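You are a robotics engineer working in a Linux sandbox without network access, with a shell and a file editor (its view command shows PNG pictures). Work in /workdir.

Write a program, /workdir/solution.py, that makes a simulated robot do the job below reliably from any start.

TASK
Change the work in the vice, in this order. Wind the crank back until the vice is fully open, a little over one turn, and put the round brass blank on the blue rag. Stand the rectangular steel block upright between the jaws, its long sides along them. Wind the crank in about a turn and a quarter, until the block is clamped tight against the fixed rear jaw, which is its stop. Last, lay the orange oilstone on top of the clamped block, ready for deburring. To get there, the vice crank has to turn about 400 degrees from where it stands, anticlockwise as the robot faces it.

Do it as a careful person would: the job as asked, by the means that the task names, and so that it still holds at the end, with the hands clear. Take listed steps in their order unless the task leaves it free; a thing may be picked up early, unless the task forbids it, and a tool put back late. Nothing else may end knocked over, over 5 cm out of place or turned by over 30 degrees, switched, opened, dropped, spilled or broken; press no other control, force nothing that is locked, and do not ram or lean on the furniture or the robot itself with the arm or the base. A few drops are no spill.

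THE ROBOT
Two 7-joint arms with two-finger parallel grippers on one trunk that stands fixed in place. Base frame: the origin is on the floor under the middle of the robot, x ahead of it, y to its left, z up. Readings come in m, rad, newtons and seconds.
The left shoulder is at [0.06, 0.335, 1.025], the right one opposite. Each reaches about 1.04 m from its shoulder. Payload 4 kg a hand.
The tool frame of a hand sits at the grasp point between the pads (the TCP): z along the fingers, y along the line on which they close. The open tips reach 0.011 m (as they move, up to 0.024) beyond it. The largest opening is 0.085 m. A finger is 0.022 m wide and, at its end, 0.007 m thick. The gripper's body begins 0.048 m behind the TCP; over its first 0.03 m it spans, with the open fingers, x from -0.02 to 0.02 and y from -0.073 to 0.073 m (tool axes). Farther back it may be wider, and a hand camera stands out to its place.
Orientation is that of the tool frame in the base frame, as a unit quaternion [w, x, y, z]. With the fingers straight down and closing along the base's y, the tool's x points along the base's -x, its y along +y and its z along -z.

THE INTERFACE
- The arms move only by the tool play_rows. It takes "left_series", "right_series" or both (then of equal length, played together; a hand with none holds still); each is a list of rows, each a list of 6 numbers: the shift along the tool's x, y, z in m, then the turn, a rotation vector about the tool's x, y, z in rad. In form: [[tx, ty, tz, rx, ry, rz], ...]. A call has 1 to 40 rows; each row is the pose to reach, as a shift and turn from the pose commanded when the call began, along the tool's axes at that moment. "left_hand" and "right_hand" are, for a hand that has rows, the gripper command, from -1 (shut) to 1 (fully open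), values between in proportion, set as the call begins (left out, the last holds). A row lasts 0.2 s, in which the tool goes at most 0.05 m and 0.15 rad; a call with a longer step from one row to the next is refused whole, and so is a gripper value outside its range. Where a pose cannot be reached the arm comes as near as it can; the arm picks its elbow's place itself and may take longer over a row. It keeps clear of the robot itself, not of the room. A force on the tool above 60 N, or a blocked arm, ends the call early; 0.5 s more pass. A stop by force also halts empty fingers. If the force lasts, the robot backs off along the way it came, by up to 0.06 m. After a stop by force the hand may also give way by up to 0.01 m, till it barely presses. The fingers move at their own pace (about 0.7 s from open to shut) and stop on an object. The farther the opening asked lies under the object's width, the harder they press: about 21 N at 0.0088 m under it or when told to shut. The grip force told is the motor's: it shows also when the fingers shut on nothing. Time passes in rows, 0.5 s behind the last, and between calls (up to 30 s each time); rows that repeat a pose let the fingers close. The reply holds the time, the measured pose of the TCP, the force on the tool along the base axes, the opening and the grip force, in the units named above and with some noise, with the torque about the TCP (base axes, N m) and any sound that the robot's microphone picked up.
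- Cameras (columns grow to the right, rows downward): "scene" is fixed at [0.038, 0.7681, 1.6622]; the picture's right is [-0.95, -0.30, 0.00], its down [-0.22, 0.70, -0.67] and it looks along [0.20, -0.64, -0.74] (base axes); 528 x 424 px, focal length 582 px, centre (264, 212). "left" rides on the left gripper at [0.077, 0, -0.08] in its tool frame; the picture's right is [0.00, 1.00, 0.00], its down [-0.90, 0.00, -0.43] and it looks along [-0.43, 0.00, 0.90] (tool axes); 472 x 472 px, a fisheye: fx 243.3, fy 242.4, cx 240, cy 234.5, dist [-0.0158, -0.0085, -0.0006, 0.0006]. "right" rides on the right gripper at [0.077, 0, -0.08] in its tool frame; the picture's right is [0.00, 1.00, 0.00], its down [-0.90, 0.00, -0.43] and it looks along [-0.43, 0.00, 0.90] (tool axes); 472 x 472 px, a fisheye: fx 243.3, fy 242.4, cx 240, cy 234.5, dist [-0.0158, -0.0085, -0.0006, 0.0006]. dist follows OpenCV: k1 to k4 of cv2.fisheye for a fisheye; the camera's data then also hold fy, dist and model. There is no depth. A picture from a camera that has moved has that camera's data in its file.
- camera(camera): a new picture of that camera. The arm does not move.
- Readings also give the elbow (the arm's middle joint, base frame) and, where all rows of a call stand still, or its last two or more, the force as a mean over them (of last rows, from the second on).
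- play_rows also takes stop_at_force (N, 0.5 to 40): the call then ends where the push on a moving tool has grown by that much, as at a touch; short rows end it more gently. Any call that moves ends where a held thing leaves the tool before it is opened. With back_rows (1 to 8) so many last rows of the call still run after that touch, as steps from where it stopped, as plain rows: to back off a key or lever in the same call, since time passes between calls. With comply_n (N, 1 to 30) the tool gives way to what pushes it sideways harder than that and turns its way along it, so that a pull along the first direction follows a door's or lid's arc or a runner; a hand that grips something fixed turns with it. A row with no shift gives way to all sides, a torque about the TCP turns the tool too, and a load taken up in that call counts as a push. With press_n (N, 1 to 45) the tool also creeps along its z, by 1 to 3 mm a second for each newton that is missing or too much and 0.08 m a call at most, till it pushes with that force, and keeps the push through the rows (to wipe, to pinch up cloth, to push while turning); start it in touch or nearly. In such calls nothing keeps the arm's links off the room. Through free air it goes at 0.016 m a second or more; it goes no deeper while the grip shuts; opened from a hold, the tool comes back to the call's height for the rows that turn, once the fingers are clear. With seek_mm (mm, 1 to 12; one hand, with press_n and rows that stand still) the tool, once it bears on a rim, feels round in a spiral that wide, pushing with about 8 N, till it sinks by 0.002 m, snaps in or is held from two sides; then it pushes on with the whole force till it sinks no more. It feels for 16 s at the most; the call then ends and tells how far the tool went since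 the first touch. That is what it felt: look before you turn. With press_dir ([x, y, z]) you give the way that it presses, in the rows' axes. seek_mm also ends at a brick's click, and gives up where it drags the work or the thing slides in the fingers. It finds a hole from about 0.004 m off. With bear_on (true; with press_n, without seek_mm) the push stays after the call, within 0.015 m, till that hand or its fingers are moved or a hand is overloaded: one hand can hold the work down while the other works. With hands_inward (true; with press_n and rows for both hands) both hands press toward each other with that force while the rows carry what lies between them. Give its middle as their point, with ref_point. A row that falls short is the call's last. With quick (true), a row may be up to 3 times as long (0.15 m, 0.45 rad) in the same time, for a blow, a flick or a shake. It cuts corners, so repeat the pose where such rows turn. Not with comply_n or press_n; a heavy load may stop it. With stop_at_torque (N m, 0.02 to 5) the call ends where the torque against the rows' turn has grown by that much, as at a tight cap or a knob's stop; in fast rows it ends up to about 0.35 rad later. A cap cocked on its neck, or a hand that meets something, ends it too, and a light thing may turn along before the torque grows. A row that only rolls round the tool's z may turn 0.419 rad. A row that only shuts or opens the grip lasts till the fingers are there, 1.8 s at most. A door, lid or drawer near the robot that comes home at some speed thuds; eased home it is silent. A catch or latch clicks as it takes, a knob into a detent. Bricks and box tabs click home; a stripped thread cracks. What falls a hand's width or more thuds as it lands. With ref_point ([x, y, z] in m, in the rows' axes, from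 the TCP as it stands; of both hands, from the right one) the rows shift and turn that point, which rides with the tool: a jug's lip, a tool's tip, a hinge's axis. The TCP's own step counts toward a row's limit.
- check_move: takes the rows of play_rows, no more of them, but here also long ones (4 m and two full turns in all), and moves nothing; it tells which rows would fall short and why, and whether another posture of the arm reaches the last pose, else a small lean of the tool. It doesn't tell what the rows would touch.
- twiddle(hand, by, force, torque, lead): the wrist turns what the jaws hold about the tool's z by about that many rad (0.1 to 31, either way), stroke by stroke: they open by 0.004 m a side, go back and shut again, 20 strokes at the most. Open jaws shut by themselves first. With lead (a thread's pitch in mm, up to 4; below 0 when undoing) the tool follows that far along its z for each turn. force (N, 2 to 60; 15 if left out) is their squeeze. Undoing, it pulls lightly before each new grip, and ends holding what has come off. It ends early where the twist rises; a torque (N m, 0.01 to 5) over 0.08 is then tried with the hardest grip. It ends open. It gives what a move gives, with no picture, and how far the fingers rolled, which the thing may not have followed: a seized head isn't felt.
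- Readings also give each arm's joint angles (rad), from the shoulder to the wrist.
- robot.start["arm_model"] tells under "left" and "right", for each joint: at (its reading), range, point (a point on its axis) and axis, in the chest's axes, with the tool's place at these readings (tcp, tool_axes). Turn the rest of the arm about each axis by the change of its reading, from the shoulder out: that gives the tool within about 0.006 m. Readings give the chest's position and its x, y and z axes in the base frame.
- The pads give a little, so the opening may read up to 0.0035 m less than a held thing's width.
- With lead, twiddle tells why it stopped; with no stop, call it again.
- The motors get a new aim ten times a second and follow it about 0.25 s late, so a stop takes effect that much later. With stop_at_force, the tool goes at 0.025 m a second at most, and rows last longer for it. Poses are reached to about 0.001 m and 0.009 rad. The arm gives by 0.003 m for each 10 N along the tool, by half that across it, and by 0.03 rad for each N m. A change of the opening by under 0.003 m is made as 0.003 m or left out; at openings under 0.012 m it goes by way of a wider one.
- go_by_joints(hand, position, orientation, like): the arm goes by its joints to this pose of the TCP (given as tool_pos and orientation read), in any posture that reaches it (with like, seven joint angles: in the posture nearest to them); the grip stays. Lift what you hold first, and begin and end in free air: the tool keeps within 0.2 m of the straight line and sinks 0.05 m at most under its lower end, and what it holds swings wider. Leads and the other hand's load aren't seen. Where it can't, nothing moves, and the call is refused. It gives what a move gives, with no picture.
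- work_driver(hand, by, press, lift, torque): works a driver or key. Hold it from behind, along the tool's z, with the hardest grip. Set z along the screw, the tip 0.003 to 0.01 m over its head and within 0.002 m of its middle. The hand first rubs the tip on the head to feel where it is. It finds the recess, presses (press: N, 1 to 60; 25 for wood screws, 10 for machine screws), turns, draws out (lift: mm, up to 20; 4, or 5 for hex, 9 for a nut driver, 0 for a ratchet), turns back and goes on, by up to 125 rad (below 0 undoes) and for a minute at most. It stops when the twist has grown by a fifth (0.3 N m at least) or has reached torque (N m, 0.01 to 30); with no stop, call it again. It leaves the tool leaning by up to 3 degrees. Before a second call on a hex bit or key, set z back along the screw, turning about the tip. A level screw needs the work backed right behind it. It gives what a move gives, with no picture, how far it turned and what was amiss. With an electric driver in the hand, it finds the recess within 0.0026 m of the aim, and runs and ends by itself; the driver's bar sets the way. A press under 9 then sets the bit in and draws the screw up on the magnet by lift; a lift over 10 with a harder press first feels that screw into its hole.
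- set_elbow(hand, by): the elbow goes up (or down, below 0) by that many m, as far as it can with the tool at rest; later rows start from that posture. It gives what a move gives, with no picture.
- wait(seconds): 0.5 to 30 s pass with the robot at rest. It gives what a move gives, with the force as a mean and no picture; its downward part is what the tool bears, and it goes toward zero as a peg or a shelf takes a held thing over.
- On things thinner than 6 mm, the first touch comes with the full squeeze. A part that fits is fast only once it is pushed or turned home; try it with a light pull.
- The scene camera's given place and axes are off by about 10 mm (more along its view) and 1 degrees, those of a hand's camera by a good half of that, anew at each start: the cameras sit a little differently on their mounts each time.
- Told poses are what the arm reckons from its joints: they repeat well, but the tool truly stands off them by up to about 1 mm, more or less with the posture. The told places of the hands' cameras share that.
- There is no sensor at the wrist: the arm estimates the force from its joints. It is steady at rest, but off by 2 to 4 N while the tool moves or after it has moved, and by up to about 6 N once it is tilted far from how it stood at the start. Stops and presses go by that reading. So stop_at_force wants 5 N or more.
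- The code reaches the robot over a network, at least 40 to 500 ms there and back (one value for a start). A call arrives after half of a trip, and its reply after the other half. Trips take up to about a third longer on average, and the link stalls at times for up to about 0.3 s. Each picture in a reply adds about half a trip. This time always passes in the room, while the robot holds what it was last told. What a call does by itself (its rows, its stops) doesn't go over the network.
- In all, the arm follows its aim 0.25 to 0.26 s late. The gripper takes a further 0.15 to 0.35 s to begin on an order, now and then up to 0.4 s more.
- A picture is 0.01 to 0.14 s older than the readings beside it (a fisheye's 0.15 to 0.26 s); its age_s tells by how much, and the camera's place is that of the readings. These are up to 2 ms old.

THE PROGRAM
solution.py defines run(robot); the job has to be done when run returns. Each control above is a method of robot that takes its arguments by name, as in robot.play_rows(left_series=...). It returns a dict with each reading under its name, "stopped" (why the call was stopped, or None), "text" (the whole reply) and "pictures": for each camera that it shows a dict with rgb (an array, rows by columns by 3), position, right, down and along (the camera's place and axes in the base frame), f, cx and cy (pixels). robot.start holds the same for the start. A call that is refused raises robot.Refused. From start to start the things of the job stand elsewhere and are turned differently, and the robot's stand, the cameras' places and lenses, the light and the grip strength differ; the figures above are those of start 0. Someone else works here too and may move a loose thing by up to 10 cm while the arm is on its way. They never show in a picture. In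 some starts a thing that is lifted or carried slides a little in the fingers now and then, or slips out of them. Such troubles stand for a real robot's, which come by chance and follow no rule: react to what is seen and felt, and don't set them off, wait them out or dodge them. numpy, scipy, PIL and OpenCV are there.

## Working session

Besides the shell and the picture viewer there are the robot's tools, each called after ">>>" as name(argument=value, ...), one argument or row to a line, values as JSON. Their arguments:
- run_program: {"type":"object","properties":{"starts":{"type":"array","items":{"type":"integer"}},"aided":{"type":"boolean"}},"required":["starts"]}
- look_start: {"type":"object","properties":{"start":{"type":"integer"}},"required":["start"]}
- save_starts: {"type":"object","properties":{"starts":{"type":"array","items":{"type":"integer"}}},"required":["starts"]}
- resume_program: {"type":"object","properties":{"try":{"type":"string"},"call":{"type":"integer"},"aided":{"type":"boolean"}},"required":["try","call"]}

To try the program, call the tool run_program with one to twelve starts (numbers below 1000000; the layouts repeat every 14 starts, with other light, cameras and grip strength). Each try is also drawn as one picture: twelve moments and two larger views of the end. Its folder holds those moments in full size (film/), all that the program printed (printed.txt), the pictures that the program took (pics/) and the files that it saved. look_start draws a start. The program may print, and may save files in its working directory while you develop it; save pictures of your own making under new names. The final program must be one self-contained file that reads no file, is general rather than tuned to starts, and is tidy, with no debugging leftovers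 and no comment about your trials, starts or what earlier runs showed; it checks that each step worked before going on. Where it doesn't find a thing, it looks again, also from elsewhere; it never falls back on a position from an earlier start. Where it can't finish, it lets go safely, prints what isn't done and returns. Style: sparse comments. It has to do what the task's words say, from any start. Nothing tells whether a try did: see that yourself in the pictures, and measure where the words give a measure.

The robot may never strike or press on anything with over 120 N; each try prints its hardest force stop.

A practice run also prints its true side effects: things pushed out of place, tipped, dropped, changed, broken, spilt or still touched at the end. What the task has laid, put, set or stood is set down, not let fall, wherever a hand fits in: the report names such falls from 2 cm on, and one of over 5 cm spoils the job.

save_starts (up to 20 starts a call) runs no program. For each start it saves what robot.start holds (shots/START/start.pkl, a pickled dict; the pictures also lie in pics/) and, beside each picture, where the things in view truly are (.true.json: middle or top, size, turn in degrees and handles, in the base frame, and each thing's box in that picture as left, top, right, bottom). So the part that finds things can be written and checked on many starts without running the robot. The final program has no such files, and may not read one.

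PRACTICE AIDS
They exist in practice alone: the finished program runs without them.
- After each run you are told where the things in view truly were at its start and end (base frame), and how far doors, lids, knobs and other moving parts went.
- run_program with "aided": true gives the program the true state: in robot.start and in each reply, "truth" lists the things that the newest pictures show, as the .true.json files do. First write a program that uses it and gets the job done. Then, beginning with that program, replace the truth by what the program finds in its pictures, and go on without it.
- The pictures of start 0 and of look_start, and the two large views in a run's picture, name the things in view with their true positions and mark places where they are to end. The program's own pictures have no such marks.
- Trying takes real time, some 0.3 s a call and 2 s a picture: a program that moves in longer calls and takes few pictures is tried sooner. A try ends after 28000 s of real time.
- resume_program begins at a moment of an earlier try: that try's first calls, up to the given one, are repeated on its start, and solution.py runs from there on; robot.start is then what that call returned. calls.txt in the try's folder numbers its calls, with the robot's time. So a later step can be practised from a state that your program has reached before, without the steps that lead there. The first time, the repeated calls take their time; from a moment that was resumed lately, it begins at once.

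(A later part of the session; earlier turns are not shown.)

>>> run_program(
  starts=[4],
  aided=true,
)

```text
start 4: the program ran to its end; ended at 55 s after 43 calls; force stops 0; side effects: none; picture: runs/002_start4/film.png
truly, at the start (base frame, m): vice crank middle [0.392, -0.146, 0.907], turned to 399.6 degrees (shut 0.0, open 3312.0); short brass blank middle [0.505, -0.107, 0.925], turned 180.0 degrees; blue rag middle [0.516, 0.13, 0.863], its own corners [[0.409, 0.221, 0.863], [0.429, 0.023, 0.866], [0.625, 0.04, 0.864], [0.608, 0.236, 0.863]], 100% lying open; milled steel block middle [0.67, -0.035, 0.89], turned -60.0 degrees; vice jaws top [0.502, -0.13, 0.905], turned -90.0 degrees; oilstone middle [0.669, -0.145, 0.872], turned 15.0 degrees; vice jaw middle [0.467, -0.13, 0.922], slid to 0.0056 (shut -0.002, open 0.046); gauge lever middle [0.511, 0.376, 1.157], turned to 0.0 degrees (shut 0.0, open 70.0); gauge on button middle [0.532, 0.412, 1.093], slid to -0.0 (shut 0.0, open 0.004); gauge zero button middle [0.532, 0.448, 1.093], slid to -0.0 (shut 0.0, open 0.004); cleaner start button middle [0.672, 0.078, 0.902], slid to -0.0 (shut 0.0, open 0.004); cleaner stop button middle [0.672, 0.043, 0.902], slid to -0.0 (shut 0.0, open 0.004); gauge probe middle [0.565, 0.43, 1.055], slid to 0.0 (shut 0.0, open 0.105); cleaner timer middle [0.665, 0.188, 0.9], turned to -45.0 degrees (shut -45.0, open 45.0); cleaner power switch middle [0.667, 0.236, 0.898], turned to -22.0 degrees (shut -22.0, open 22.0); cleaner lid middle [0.784, 0.14, 1.031], turned to -0.0 degrees (shut 0.0, open 104.0)
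truly, at the end (base frame, m): vice crank middle [0.392, -0.146, 0.907], turned to 399.6 degrees (shut 0.0, open 3312.0); short brass blank middle [0.505, -0.107, 0.925], turned 180.0 degrees; blue rag middle [0.516, 0.13, 0.863], its own corners [[0.409, 0.221, 0.863], [0.429, 0.023, 0.866], [0.625, 0.04, 0.864], [0.608, 0.236, 0.863]], 100% lying open; milled steel block middle [0.67, -0.035, 0.89], turned -60.0 degrees; vice jaws top [0.502, -0.13, 0.905], turned -90.0 degrees; oilstone middle [0.669, -0.145, 0.872], turned 15.0 degrees; gauge lever middle [0.511, 0.376, 1.157], turned to 0.0 degrees (shut 0.0, open 70.0); gauge zero button middle [0.532, 0.448, 1.093], slid to -0.0 (shut 0.0, open 0.004); gauge on button middle [0.532, 0.412, 1.093], slid to -0.0 (shut 0.0, open 0.004); vice jaw middle [0.467, -0.13, 0.922], slid to 0.0056 (shut -0.002, open 0.046); gauge probe middle [0.565, 0.43, 1.055], slid to 0.0 (shut 0.0, open 0.105); cleaner stop button middle [0.672, 0.043, 0.902], slid to -0.0 (shut 0.0, open 0.004); cleaner start button middle [0.672, 0.078, 0.902], slid to -0.0 (shut 0.0, open 0.004); cleaner lid middle [0.784, 0.14, 1.031], turned to -0.0 degrees (shut 0.0, open 104.0); height gauge middle [0.59, 0.43, 1.047], turned -90.0 degrees; cleaner timer middle [0.665, 0.188, 0.9], turned to -45.0 degrees (shut -45.0, open 45.0)
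truly, parts that move: vice crank turns from 0 (shut) to 3312 (open) degrees: 399.6 at the start, 399.6 to 399.6 on the way, 399.6 at the end; vice jaw slides from -2 (shut) to 46 (open) mm: 5.6 at the start, 5.6 to 5.6 on the way, 5.6 at the end; gauge lever turns from 0 (shut) to 70 (open) degrees: 0 at the start, 0 to 0 on the way, 0 at the end; gauge on button slides from 0 (shut) to 4 (open) mm: -0 at the start, -0 to -0 on the way, -0 at the end; gauge zero button slides from 0 (shut) to 4 (open) mm: -0 at the start, -0 to -0 on the way, -0 at the end; cleaner start button slides from 0 (shut) to 4 (open) mm: -0 at the start, -0 to -0 on the way, -0 at the end; cleaner stop button slides from 0 (shut) to 4 (open) mm: -0 at the start, -0 to -0 on the way, -0 at the end; gauge probe slides from 0 (shut) to 105 (open) mm: 0 at the start, 0 to 0 on the way, 0 at the end
t_top_z': [0.901, 0.948]}, {'name': 'blue rag', 'centre': [0.516, 0.13, 0.863], 'corners': [[0.625, 0.04, 0.864], [0.608, 0.236, 0.863], [0.409, 0.221, 0.863], [0.429, 0.023, 0.866]], 'top_z': 0.871, 'own_corners': [[0.409, 0.221, 0.863], [0.429, 0.023, 0.866], [0.625, 0.04, 0.864], [0.608, 0.236, 0.863]], 'lies_open': 1.0}, {'name': 'milled steel block', 'centre': [0.67, -0.035, 0.89], 'size': [0.07, 0.04, 0.06], 'yaw': -60.0, 'tilt': 0, 'foot_top_z': [0.86, 0.92]}, {'name': 'vice jaws', 'top': [0.502, -0.13, 0.905], 'size': [0.08, 0.046], 'yaw': -90.0}, {'name': 'oilstone', 'centre': [0.669, -0.145, 0.872], 'size': [0.1, 0.028, 0.024], 'yaw': 15.0, 'tilt': 0, 'foot_top_z': [0.86, 0.884]}, {'name': 'gauge lever', 'centre': [0.511, 0.376, 1.157], 'handles': [[0.483, 0.371, 1.176]], 'moves': 'turns', 'axis': [0.0, -1.0, 0.0], 'pivot': [0.565, 0.389, 1.12], 'now': 0.0, 'shut_open': [0.0, 70.0]}, {'name':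 'gauge zero button', 'centre': [0.532, 0.448, 1.093], 'handles': [[0.526, 0.448, 1.093]], 'moves': 'slides', 'axis': [1.0, 0.0, 0.0], 'now': -0.0, 'shut_open': [0.0, 0.004]}, {'name': 'gauge on button', 'centre': [0.532, 0.412, 1.093], 'handles': [[0.526, 0.412, 1.093]], 'moves': 'slides', 'axis': [1.0, 0.0, 0.0], 'now': -0.0, 'shut_open': [0.0, 0.004]}, {'name': 'vice jaw', 'centre': [0.467, -0.13, 0.922], 'moves': 'slides', 'axis': [1.0, 0.0, 0.0], 'now': 0.0056, 'shut_open': [-0.002, 0.046]}, {'name': 'gauge probe', 'centre': [0.565, 0.43, 1.055], 'moves': 'slides', 'axis': [0.0, 0.0, -1.0], 'now': 0.0, 'shut_open': [0.0, 0.105]}, {'name': 'cleaner stop button', 'centre': [0.672, 0.043, 0.902], 'handles': [[0.666, 0.043, 0.902]], 'moves': 'slides', 'axis': [1.0, 0.0, 0.0], 'now': -0.0, 'shut_open': [0.0, 0.004]}, {'name': 'cleaner start button', 'centre': [0.672, 0.078, 0.902], 'handles': [[0.666, 0.078, 0.902]], 'moves': 'slides', 'axis': [1.0, 0.0, 0.0], 'now': -0.0, 'shut_open': [0.0, 0.004]}, {'name': 'cleaner lid', 'centre': [0.784, 0.14, 1.031], 'handles': [[0.715, 0.14, 1.065]], 'moves': 'turns', 'axis': [0.0, 1.0, 0.0], 'pivot': [0.894, 0.14, 1.03], 'now': -0.0, 'shut_open': [0.0, 104.0]}, {'name': 'height gauge', 'centre': [0.59, 0.43, 1.047], 'size': [0.17, 0.22, 0.375], 'yaw': -90.0, 'tilt': 0, 'foot_top_z': [0.86, 1.235]}, {'name': 'cleaner timer', 'centre': [0.665, 0.188, 0.9], 'handles': [[0.659, 0.188, 0.9]], 'moves': 'turns', 'axis': [1.0, 0.0, 0.0], 'pivot': [0.678, 0.188, 0.9], 'now': -45.0, 'shut_open': [-45.0, 45.0]}], 'pictures': {}}
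```

```bash
cd /workdir && ls runs/002_start4 runs/002_start4/pics | head -80; cut -c1-900 runs/002_start4/printed.txt | head -90
```

```text
runs/002_start4:
calls.txt
film
film.png
pics
printed.txt
shot000.pkl
shot001.pkl
shot002.pkl
shot003.pkl
shot004.pkl
shot005.pkl
shot006.pkl
shot007.pkl
shot008.pkl
shot009.pkl
shot010.pkl
shot011.pkl
shot012.pkl
shot013.pkl
shot014.pkl
shot015.pkl
shot016.pkl
shot017.pkl
shot018.pkl
shot019.pkl
solution.py

runs/002_start4/pics:
000_left.json
000_left.png
000_right.json
000_right.png
000_scene.json
000_scene.png
005_right.json
005_right.png
008_right.json
008_right.png
010_right.json
010_right.png
013_right.json
013_right.png
015_right.json
015_right.png
018_right.json
018_right.png
020_right.json
020_right.png
022_right.json
022_right.png
024_right.json
024_right.png
027_right.json
027_right.png
029_right.json
029_right.png
032_right.json
032_right.png
034_right.json
034_right.png
037_right.json
037_right.png
039_right.json
039_right.png
041_right.json
041_right.png
044_right.json
044_right.png
046_right.json
046_right.png
048_right.json
048_right.png
051_right.json
051_right.png
STOP clock: 5.9
left_tool_pos: [0.3519, 0.494, 1.2393]
left_orientation: [0.003, 0.0, 1.0, 0.0]
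left_wrist_force: [0.7, -0.1, -0.4]
left_wrist_torque: [-0.03, -0.25, -0.03]
left_finger_gap: 0.0851
left_grip_force: 0.0
left_joint angles: [-1.426, 0.487, -1.756, 1.117, 0.548, 2.049, 3.063]
left_elbow: [0.075, 0.521, 1.4]
left hand out of reach, approached as far as the arm can: row 13 (row 13: joint 6, 7 at its end (1 is at the shoulder); short by 0.024 m and 0.0 rad)
right_tool_pos: [0.3705, -0.2726, 1.1946]
right_orientation: [0.001, 0.0, 1.0, 0.0]
right_wrist_force: [-0.5, -1.1, -1.3]
right_wrist_torque: [0.08, 0.05, 0.08]
right_finger_gap: 0.0851
right_grip_force: 0.0
right_joint angles: [0.19, 0.016, 0.01, 1.368, 0.0, 1.758, 2.964]
right_elbow: [0.067, -0.3341, 1.4462]
left joints allow a turn about the tool's z of: [0.0, -6.283]
chest position: [0.0002, -0.0001, 1.0248]
chest axes: [[1.0, 0.0, 0.0], [0.0, 1.0, 0.0], [0.0, 0.0, 1.0]]
clock: 5.9
left_tool_pos: [0.3519, 0.494, 1.2393]
left_orientation: [0.003, 0.0, 1.0, 0.0]
left_wrist_force: [0.7, -0.1, -0.4]
left_wrist_torque: [-0.03, -0.25, -0.03]
left_finger_gap: 0.0851
left_grip_force: 0.0
left_joint angles: [-1.426, 0.487, -1.756, 1.117, 0.548, 2.049, 3.063]
left_elbow: [0.075, 0.521, 1.4]
left hand out of reach, approached as far as the arm can: row 13 (row 13: joint 6, 7 at its end (1 is at the shoulder); short by 0.024 m and 0.0 rad)
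right_tool_pos: [0.3705, -0.2726, 1.1946]
right_orientation: [0.001, 0.0, 1.0, 0.0]
right_wrist_force: [-0.5, -1.1, -1.3]
right_wrist_torque: [0.08, 0.05, 0.08]
right_finger_gap: 0.0851
right_grip_force: 0.0
right_joint angles: [0.19, 0.016, 0.01, 1.368, 0.0, 1.758, 2.964]
right_elbow: [0.067, -0.3341, 1.4462]
left joints allow a turn about the tool's z of: [0.0, -6.283]
chest position: [0.0002, -0.0001, 1.0248]
chest axes: [[1.0, 0.0, 0.0], [0.0, 1.0, 0.0], [0.0, 0.0, 1.0]]
dict_keys(['stopped', 'text', 'clock', 'left_tool_pos', 'left_orientation', 'left_wrist_force', 'left_wrist_torque', 'left_finger_gap', 'left_grip_force', 'left_joint angles', 'left_elbow', 'left hand out of reach, approached as far as the arm can', 'right_tool_pos', 'right_orientation', 'right_wrist_force', 'right_wrist_torque', 'right_finger_gap', 'right_grip_force', 'right_joint angles', 'right_elbow', "left joints allow a turn about the tool's z of", 'chest position', 'chest axes', 'truth', 'pictures']) dict_keys([])
[ 0.442 -0.13   1.055] [0.4411, -0.1292, 1.055] [0.396, 0.3, -0.119, 1.473, 0.037, 1.37, 2.625] [-1.3, -0.9, -1.3]
taken dict_keys(['stopped', 'text', 'taken', 'truth', 'pictures'])
[ 0.506 -0.13   1.054] [0.506, -0.1293, 1.0541] [0.305, 0.785, -0.073, 0.75, -0.115, 2.014, 2.742] [0.2, 0.2, -2.8]
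[ 0.467 -0.2    1.041] [0.4674, -0.1991, 1.0413] [-0.38, 0.456, -0.518, 1.494, -0.304, 1.389, 3.061] [0.3, -0.8, -0.4]
[ 0.467 -0.06   1.041] [0.467, -0.06, 1.0409] [0.658, 0.834, -0.223, 0.754, 0.396, 2.051, 2.435] [-1.4, -1.4, -0.6]
[ 0.451 -0.152  1.055] [0.4506, -0.1514, 1.0543] [-0.284, 0.531, -1.176, 1.457, 0.49, 1.477, 3.053] [-0.4, -1.0, -1.1]
STOP clock: 22.5
left_tool_pos: [0.3512, 0.4937, 1.2394]
left_orientation: [0.003, 0.0, 1.0, 0.001]
left_wrist_force: [-0.5, -0.3, 0.3]
left_wrist_torque: [0.03, -0.36, -0.09]
left_finger_gap: 0.0851
left_grip_force: 0.0
left_joint angles: [-1.429, 0.485, -1.759, 1.119, 0.546, 2.049, 3.063]
left_elbow: [0.074, 0.5209, 1.3999]
right_tool_pos: [0.4645, -0.1574, 1.0543]
right_orientation: [0.001, -0.616, 0.788, 0.001]
right_wrist_force: [-0.8, -2.9, 0.5]
right_wrist_torque: [0.27, -0.13, 0.19]
right_finger_gap: 0.0851
right_grip_force: 0.0
right_joint angles: [-0.232, 1.121, -2.037, 1.424, 1.138, 2.051, 3.061]
right_elbow: [0.4231, -0.4311, 1.213]
right hand out of reach, approached as far as the arm can: row 5 (row 5: joint 6, 7 at its end (1 is at the shoulder); short by 0.004 m and 0.122 rad)
right joints allow a turn about the tool's z of: [6.283, 0.0]
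chest position: [0.0002, -0.0001, 1.0248]
chest axes: [[1.0, 0.0, 0.0], [0.0, 1.0, 0.0], [0.0, 0.0, 1.0]]
[ 0.472 -0.16   1.055] [0.4645, -0.1574, 1.0543] [-0.232, 1.121, -2.037, 1.424, 1.138, 2.051, 3.061] [-0.8, -2.9, 0.5]
STOP clock: 23.7
left_tool_pos: [0.3512, 0.4938, 1.2393]
left_orientation: [0.003, 0.0, 1.0, 0.001]
left_wrist_force: [-0.7, -0.9, 0.9]
left_wrist_torque: [-0.02, -0.31, -0.07]
left_finger_gap: 0.0851
left_grip_force: 0.0
left_joint angles: [-1.429, 0.487, -1.759, 1.119, 0.546, 2.049, 3.063]
left_elbow: [0.074, 0.5209, 1.3999]
right_tool_pos: [0.4636, -0.1634, 1.0505]
right_orientation: [0.019, -0.627, 0.779, 0.018]
right_wrist_force: [0.7, -0.1, -0.3]
right_wrist_torque: [-0.05, 0.04, 0.07]
right_finger_gap: 0.0851
right_grip_force: 0.0
right_joint angles: [-0.265, 1.166, -2.107, 1.473, 1.159, 2.049, 3.065]
right_elbow: [0.427, -0.445, 1.1961]
right hand out of reach, approached as far as the arm can: row 1 (row 1: joint 6, 7 at its end (1 is at the shoulder); short by 0.008 m and 0.052 rad)
right joints allow a turn about the tool's z of: [6.283, 0.0]
```

```bash
cd /workdir && cat > dev/sheet.py <<'EOF'
import sys,cv2,numpy as np,glob
def sheet(files,out,cols=4,size=None):
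    ims=[cv2.imread(f) for f in files]
    h,w=ims[0].shape[:2]
    if size: w,h=size,int(h*size/w)
    ims=[cv2.resize(i,(w,h),interpolation=cv2.INTER_AREA if w<i.shape[1] else cv2.INTER_CUBIC) for i in ims]
    for k,i in enumerate(ims): cv2.putText(i,str(k),(5,25),0,0.8,(0,255,255),2)
    while len(ims)%cols: ims.append(np.zeros_like(ims[0]))
    cv2.imwrite(out,np.vstack([np.hstack(ims[r:r+cols]) for r in range(0,len(ims),cols)]))
if __name__=='__main__':
    sheet(sys.argv[4:],sys.argv[1],int(sys.argv[2]),int(sys.argv[3]))
EOF
python3 dev/sheet.py dev/s.png 5 400 $(ls runs/002_start4/pics/*_right.png | tail -n +2); grep -v '^[a-zA-Z]' runs/002_start4/printed.txt | cut -c1-200; grep -E "allow|reach" runs/002_start4/printed.txt | cut -c1-250 | tail -20; tail -1 runs/002_start4/printed.txt | cut -c1-1200
```

```text
[ 0.442 -0.13   1.055] [0.4411, -0.1292, 1.055] [0.396, 0.3, -0.119, 1.473, 0.037, 1.37, 2.625] [-1.3, -0.9, -1.3]
[ 0.506 -0.13   1.054] [0.506, -0.1293, 1.0541] [0.305, 0.785, -0.073, 0.75, -0.115, 2.014, 2.742] [0.2, 0.2, -2.8]
[ 0.467 -0.2    1.041] [0.4674, -0.1991, 1.0413] [-0.38, 0.456, -0.518, 1.494, -0.304, 1.389, 3.061] [0.3, -0.8, -0.4]
[ 0.467 -0.06   1.041] [0.467, -0.06, 1.0409] [0.658, 0.834, -0.223, 0.754, 0.396, 2.051, 2.435] [-1.4, -1.4, -0.6]
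[ 0.451 -0.152  1.055] [0.4506, -0.1514, 1.0543] [-0.284, 0.531, -1.176, 1.457, 0.49, 1.477, 3.053] [-0.4, -1.0, -1.1]
[ 0.472 -0.16   1.055] [0.4645, -0.1574, 1.0543] [-0.232, 1.121, -2.037, 1.424, 1.138, 2.051, 3.061] [-0.8, -2.9, 0.5]
[ 0.472 -0.215  1.032] [0.4636, -0.1634, 1.0505] [-0.265, 1.166, -2.107, 1.473, 1.159, 2.049, 3.065] [0.7, -0.1, -0.3]
[ 0.472 -0.096  1.054] [0.4632, -0.1622, 1.0507] [-0.258, 1.161, -2.1, 1.471, 1.159, 2.051, 3.061] [0.3, -0.8, -0.9]
[ 0.352 -0.112  1.028] [0.352, -0.1116, 1.0279] [0.049, 0.948, -1.731, 1.56, 0.895, 2.009, 2.99] [-1.9, -0.3, -2.7]
[ 0.352 -0.215  1.032] [0.3521, -0.2147, 1.0318] [-0.632, 1.333, -2.429, 1.965, 0.946, 1.803, 3.063] [1.5, -1.3, -1.3]
[ 0.365 -0.117  1.028] [0.3647, -0.1161, 1.0285] [-0.056, 0.894, -1.571, 1.438, 0.719, 1.897, 2.496] [-2.0, -0.6, -1.7]
[ 0.37  -0.13   1.028] [0.3699, -0.1295, 1.028] [-0.272, 0.787, -1.452, 1.485, 0.503, 1.669, 1.974] [-1.1, 0.4, -3.0]
[ 0.451 -0.108  1.055] [0.4506, -0.1075, 1.0546] [-0.152, 0.595, -1.192, 1.384, 0.548, 1.525, 1.342] [-1.3, -0.5, -0.5]
[ 0.472 -0.1    1.055] [0.4717, -0.0993, 1.0546] [-0.03, 0.552, -0.951, 1.312, 0.443, 1.492, 0.695] [-0.7, -1.3, -1.7]
[ 0.472 -0.045  1.032] [0.4721, -0.0449, 1.0318] [0.469, 0.792, -0.761, 0.974, 0.714, 1.894, 0.525] [-2.1, -0.3, -1.3]
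[ 0.352 -0.058  1.04 ] [0.3519, -0.0581, 1.039] [0.372, 0.531, -0.86, 1.407, 0.496, 1.67, 0.326] [-0.9, 0.4, -0.9]
[ 0.638 -0.115  1.086] [0.628, -0.1128, 1.0839] [0.213, 0.998, -0.794, 0.209, 0.524, 2.058, 1.854] [-1.6, 0.3, -2.5]
[ 0.632 -0.13   1.086] [0.6271, -0.1159, 1.0824] [0.258, 0.974, -0.236, 0.201, 0.035, 2.063, 2.054] [-0.2, -0.7, -1.9]
[ 0.638 -0.145  1.086] [0.6257, -0.1175, 1.0811] [0.257, 0.965, -0.239, 0.222, 0.044, 2.054, 2.122] [-0.7, 0.4, -1.3]
[ 0.505 -0.03   1.181] [0.5053, -0.0294, 1.1819] [0.553, 0.333, -0.307, 1.117, 0.4, 1.433, 2.307] [-0.5, -1.3, -0.1]
{'stopped': None, 'text': "right hand would fall short: row 1, 2 (row 1: the arm would meet the robot's body; short by 0.09 m and 0.0 rad; another posture of the arm reaches the last pose)", 'right ha
left hand out of reach, approached as far as the arm can: row 13 (row 13: joint 6, 7 at its end (1 is at the shoulder); short by 0.024 m and 0.0 rad)
left joints allow a turn about the tool's z of: [0.0, -6.283]
left hand out of reach, approached as far as the arm can: row 13 (row 13: joint 6, 7 at its end (1 is at the shoulder); short by 0.024 m and 0.0 rad)
left joints allow a turn about the tool's z of: [0.0, -6.283]
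dict_keys(['stopped', 'text', 'clock', 'left_tool_pos', 'left_orientation', 'left_wrist_force', 'left_wrist_torque', 'left_finger_gap', 'left_grip_force', 'left_joint angles', 'left_elbow', 'left hand out of reach, approached as far as the arm can', 
right hand out of reach, approached as far as the arm can: row 5 (row 5: joint 6, 7 at its end (1 is at the shoulder); short by 0.004 m and 0.122 rad)
right joints allow a turn about the tool's z of: [6.283, 0.0]
right hand out of reach, approached as far as the arm can: row 1 (row 1: joint 6, 7 at its end (1 is at the shoulder); short by 0.008 m and 0.052 rad)
right joints allow a turn about the tool's z of: [6.283, 0.0]
right hand out of reach, approached as far as the arm can: row 1 (row 1: joint 6, 7 at its end (1 is at the shoulder); short by 0.012 m and 0.105 rad)
right joints allow a turn about the tool's z of: [6.283, 0.0]
right hand out of reach, approached as far as the arm can: row 9 (row 9: joint 6 at its end (1 is at the shoulder); short by 0.01 m and 0.035 rad)
right joints allow a turn about the tool's z of: [4.887, -1.222]
right hand out of reach, approached as far as the arm can: row 2 (row 2: joint 6 at its end (1 is at the shoulder); short by 0.004 m and 0.105 rad)
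right joints allow a turn about the tool's z of: [5.236, -1.047]
right hand out of reach, approached as far as the arm can: row 1 (row 1: joint 6 at its end (1 is at the shoulder); short by 0.002 m and 0.07 rad)
right joints allow a turn about the tool's z of: [5.236, -0.873]
{'stopped': None, 'text': "right hand would fall short: row 1, 2 (row 1: the arm would meet the robot's body; short by 0.09 m and 0.0 rad; another posture of the arm reaches the last pose)", 'right hand would fall short': "row 1, 2 (row 1: the arm wo
{'stopped': None, 'text': "right hand would fall short: row 1, 2 (row 1: the arm would meet the robot's body; short by 0.09 m and 0.0 rad; another posture of the arm reaches the last pose)", 'right hand would fall short': "row 1, 2 (row 1: the arm would meet the robot's body; short by 0.09 m and 0.0 rad; another posture of the arm reaches the last pose)", 'truth': [{'name': 'vice crank', 'centre': [0.392, -0.146, 0.907], 'handles': [[0.33, -0.172, 0.939]], 'moves': 'turns', 'axis': [1.0, 0.0, 0.0], 'pivot': [0.396, -0.13, 0.888], 'now': 399.6, 'shut_open': [0.0, 3312.0]}, {'name': 'short brass blank', 'centre': [0.505, -0.107, 0.925], 'size': [0.04, 0.04, 0.05], 'yaw': 180.0, 'tilt': 90, 'foot_top_z': [0.901, 0.948]}, {'name': 'blue rag', 'centre': [0.516, 0.13, 0.863], 'corners': [[0.625, 0.04, 0.864], [0.608, 0.236, 0.863], [0.409, 0.221, 0.863], [0.429, 0.023, 0.866]], 'top_z': 0.871, 'own_corners': [[0.409, 0.221, 0.863], [0.429, 0.023, 0.866], [0.625, 0.04, 0.864], [0.608, 0.236, 0.863]], 'lies_open': 1.0}, {'name': 'milled steel block', 'centre': [0.67, -0.035, 0.89], 'size': [0.07, 0.04, 0.06], 'yaw': -60.0, 'tilt': 0, 'foot_top_z': [0.86, 0.92]}, {'name': 'vice jaws', 'top'
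```

View /workdir/dev/s.png

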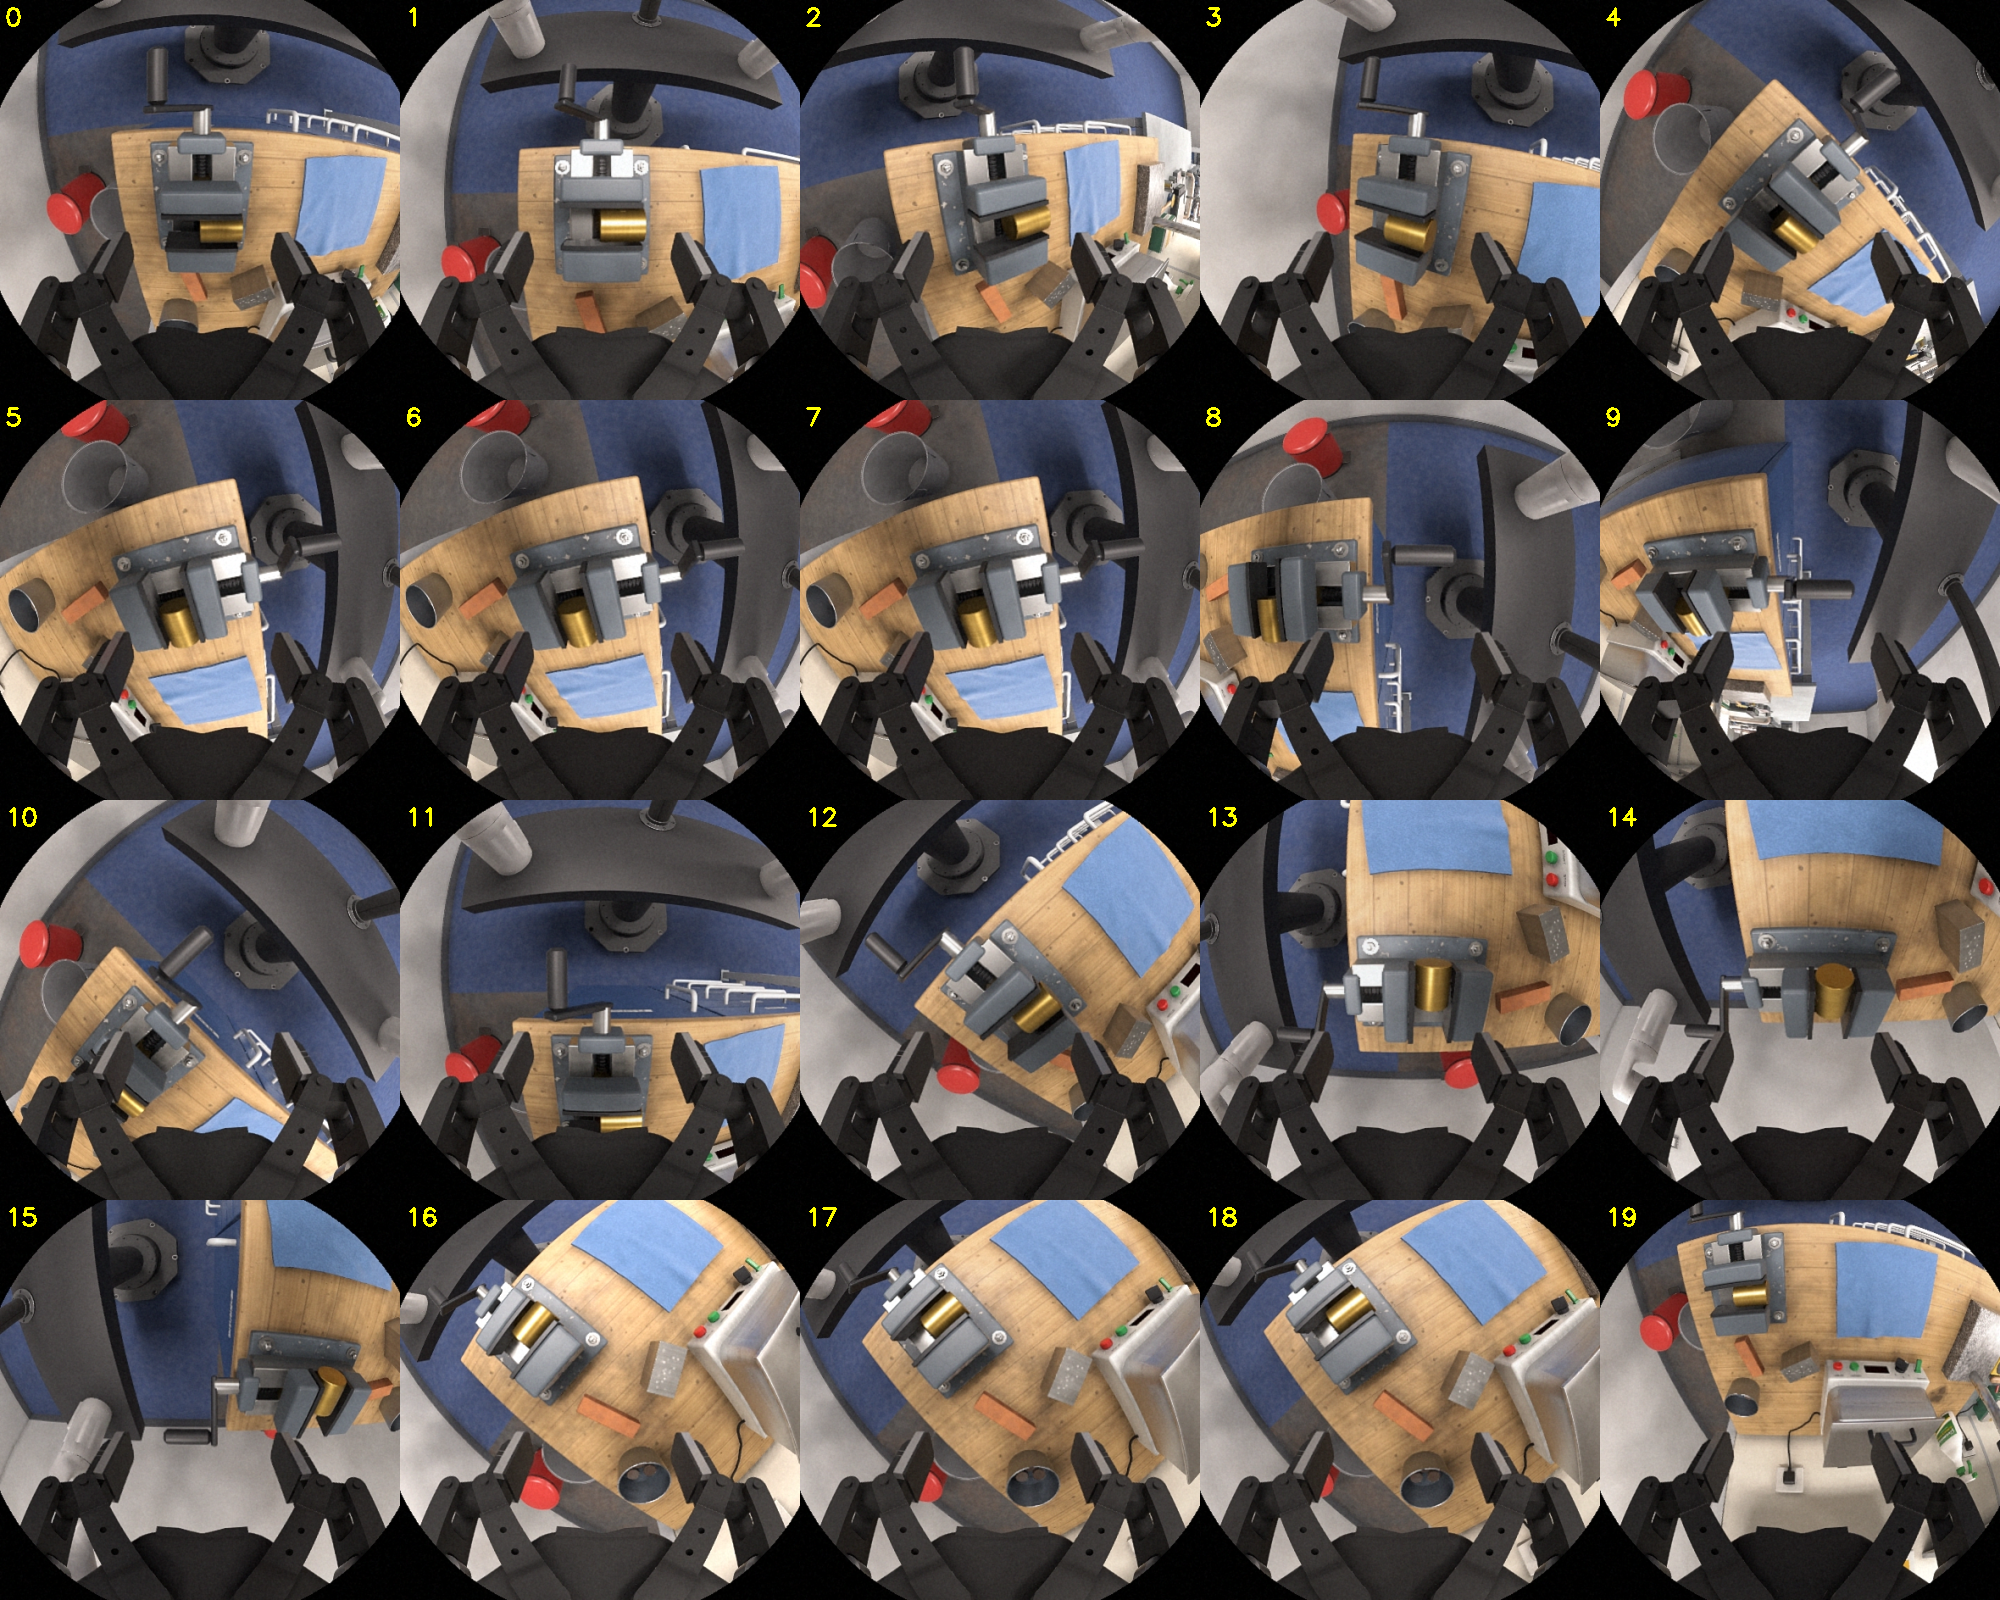

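```bash
cd /workdir && cat > dev/ba0.py <<'EOF'
import pickle,glob,cv2,numpy as np,sys
from scipy.spatial.transform import Rotation as Rot
from scipy.optimize import least_squares
def load(run):
    return [pickle.load(open(f,'rb')) for f in sorted(glob.glob(f'{run}/shot*.pkl'))]
class Cam:
    def __init__(s,pic,fix=None):
        s.pic=pic;s.rgb=pic['rgb'];s.p0=np.array(pic['position']);R=np.array([pic['right'],pic['down'],pic['along']]).T
        u,_,vt=np.linalg.svd(R);s.R0=u@vt
        s.f=np.array([pic['f'],pic.get('fy',pic['f'])]);s.c=np.array([pic['cx'],pic['cy']]);s.k=np.array(pic['dist'])
        s.set(np.zeros(6) if fix is None else fix)
    def set(s,x):
        s.p=s.p0+s.R0@x[:3];s.R=s.R0@Rot.from_rotvec(x[3:6]).as_matrix()
    def proj(s,P):
        q=(P-s.p)@s.R;r=np.hypot(q[...,0],q[...,1])+1e-12;t=np.arctan2(r,q[...,2]);t2=t*t;k=s.k
        d=t*(1+t2*(k[0]+t2*(k[1]+t2*(k[2]+t2*k[3]))))
        return q[...,:2]*(d/r)[...,None]*s.f+s.c
    def local(s,uv):
        m=(np.array(uv,float)-s.c)/s.f;d=np.linalg.norm(m,axis=-1)+1e-12;t=d.copy();k=s.k
        for _ in range(8):
            t2=t*t;t=d/(1+t2*(k[0]+t2*(k[1]+t2*(k[2]+t2*k[3]))))
        return np.concatenate([m*(np.sin(t)/d)[...,None],np.cos(t)[...,None]],-1)
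    def ray(s,uv): return s.local(uv)@s.R.T
    def onz(s,uv,z):
        d=s.ray(uv);return s.p+d*((z-s.p[2])/d[...,2])[...,None]
if __name__=='__main__':
    S=load(sys.argv[1])
    for s in S:
        p,R=s['pose'];c=Cam(s['pic']);print(np.round(R.T@(c.p-p),4),np.round(Rot.from_matrix(R.T@c.R).as_rotvec(),4))
    cams=[Cam(s['pic']) for s in S]
    sift=cv2.SIFT_create(contrastThreshold=0.015)
    F=[]
    for c in cams:
        g=cv2.cvtColor(c.rgb,cv2.COLOR_RGB2GRAY);m=np.zeros_like(g);cv2.circle(m,(240,235),250,255,-1);m[370:]=0;m[265:,:160]=0;m[265:,315:]=0
        k,d=sift.detectAndCompute(g,m);F.append((c.local(np.array([x.pt for x in k])),d))
    M=[]
    bf=cv2.BFMatcher()
    for i in range(len(cams)):
        for j in range(i):
            if np.linalg.norm(cams[i].p-cams[j].p)<0.03: continue
            for a,b in bf.knnMatch(F[i][1],F[j][1],k=2):
                if a.distance<0.72*b.distance: M.append((i,j,*F[i][0][a.queryIdx],*F[j][0][a.trainIdx]))
    M=np.array(M);I=M[:,0].astype(int);J=M[:,1].astype(int);print(len(M))
    def res(x):
        for c in cams:c.set(x)
        P=np.array([c.p for c in cams]);R=np.array([c.R for c in cams])
        a=np.einsum('nij,nj->ni',R[I],M[:,2:5]);b=np.einsum('nij,nj->ni',R[J],M[:,5:8]);t=P[I]-P[J];t/=np.linalg.norm(t,axis=1)[:,None]
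        n1=np.cross(t,a);n2=np.cross(t,b)
        return 243*np.sum(n1*b,1)/np.sqrt(np.sum(n1**2,1)+np.sum(n2**2,1))
    x=np.zeros(6)
    for fs in [3,1,0.5]:
        r=least_squares(res,x,loss='cauchy',f_scale=fs,x_scale=0.01);x=r.x;print(np.round(x,5),np.median(abs(r.fun)),np.mean(abs(r.fun)<1))
    np.save(sys.argv[1]+'/fix.npy',x)
EOF
python3 dev/ba0.py runs/002_start4; python3 dev/sheet.py dev/s.png 2 944 runs/002_start4/pics/{008,022,037,039}_right.png
```

```text
[ 0.0749 -0.0003 -0.081 ] [-0.3499 -0.3491  1.5414]
[ 0.0755 -0.0003 -0.0816] [-0.3488 -0.3483  1.5406]
[ 0.0751  0.0005 -0.0814] [-0.3477 -0.3479  1.54  ]
[ 0.0752 -0.0011 -0.0811] [-0.3501 -0.349   1.5416]
[ 0.0756 -0.0015 -0.081 ] [-0.3493 -0.3496  1.5425]
[ 0.0762 -0.0019 -0.0815] [-0.347  -0.3476  1.5404]
[ 0.0763 -0.002  -0.0811] [-0.3478 -0.3487  1.5422]
[ 0.0763 -0.002  -0.081 ] [-0.35   -0.3473  1.5408]
[ 0.0775 -0.002  -0.0812] [-0.3501 -0.3495  1.5418]
[ 0.0763 -0.0019 -0.0811] [-0.3497 -0.3468  1.5426]
[ 0.0763 -0.0015 -0.0813] [-0.3483 -0.3498  1.5406]
[ 0.0754 -0.0001 -0.0814] [-0.3498 -0.3486  1.5405]
[ 0.0756  0.0012 -0.0809] [-0.3489 -0.3502  1.5414]
[ 0.0769  0.0017 -0.0811] [-0.3497 -0.3475  1.541 ]
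[ 0.0769  0.0015 -0.0811] [-0.3492 -0.3462  1.5417]
[ 0.0764  0.0021 -0.0811] [-0.3479 -0.3475  1.5424]
[ 0.0761  0.0016 -0.0809] [-0.3494 -0.3505  1.5413]
[ 0.0756  0.0011 -0.081 ] [-0.348  -0.35    1.5426]
[ 0.0756  0.0011 -0.0816] [-0.3503 -0.3485  1.5426]
[ 0.075  -0.0003 -0.0797] [-0.3488 -0.3488  1.5412]
5483
[ 0.00015  0.00427 -0.00265  0.00393  0.00494 -0.00061] 2.703864965259478 0.39996352361845705
[ 0.00038  0.00379 -0.00232  0.00293  0.00413 -0.002  ] 2.7384898631576737 0.40196972460331937
[ 0.00042  0.00372 -0.00223  0.00282  0.00397 -0.00236] 2.7543359199110173 0.40269925223417835
```

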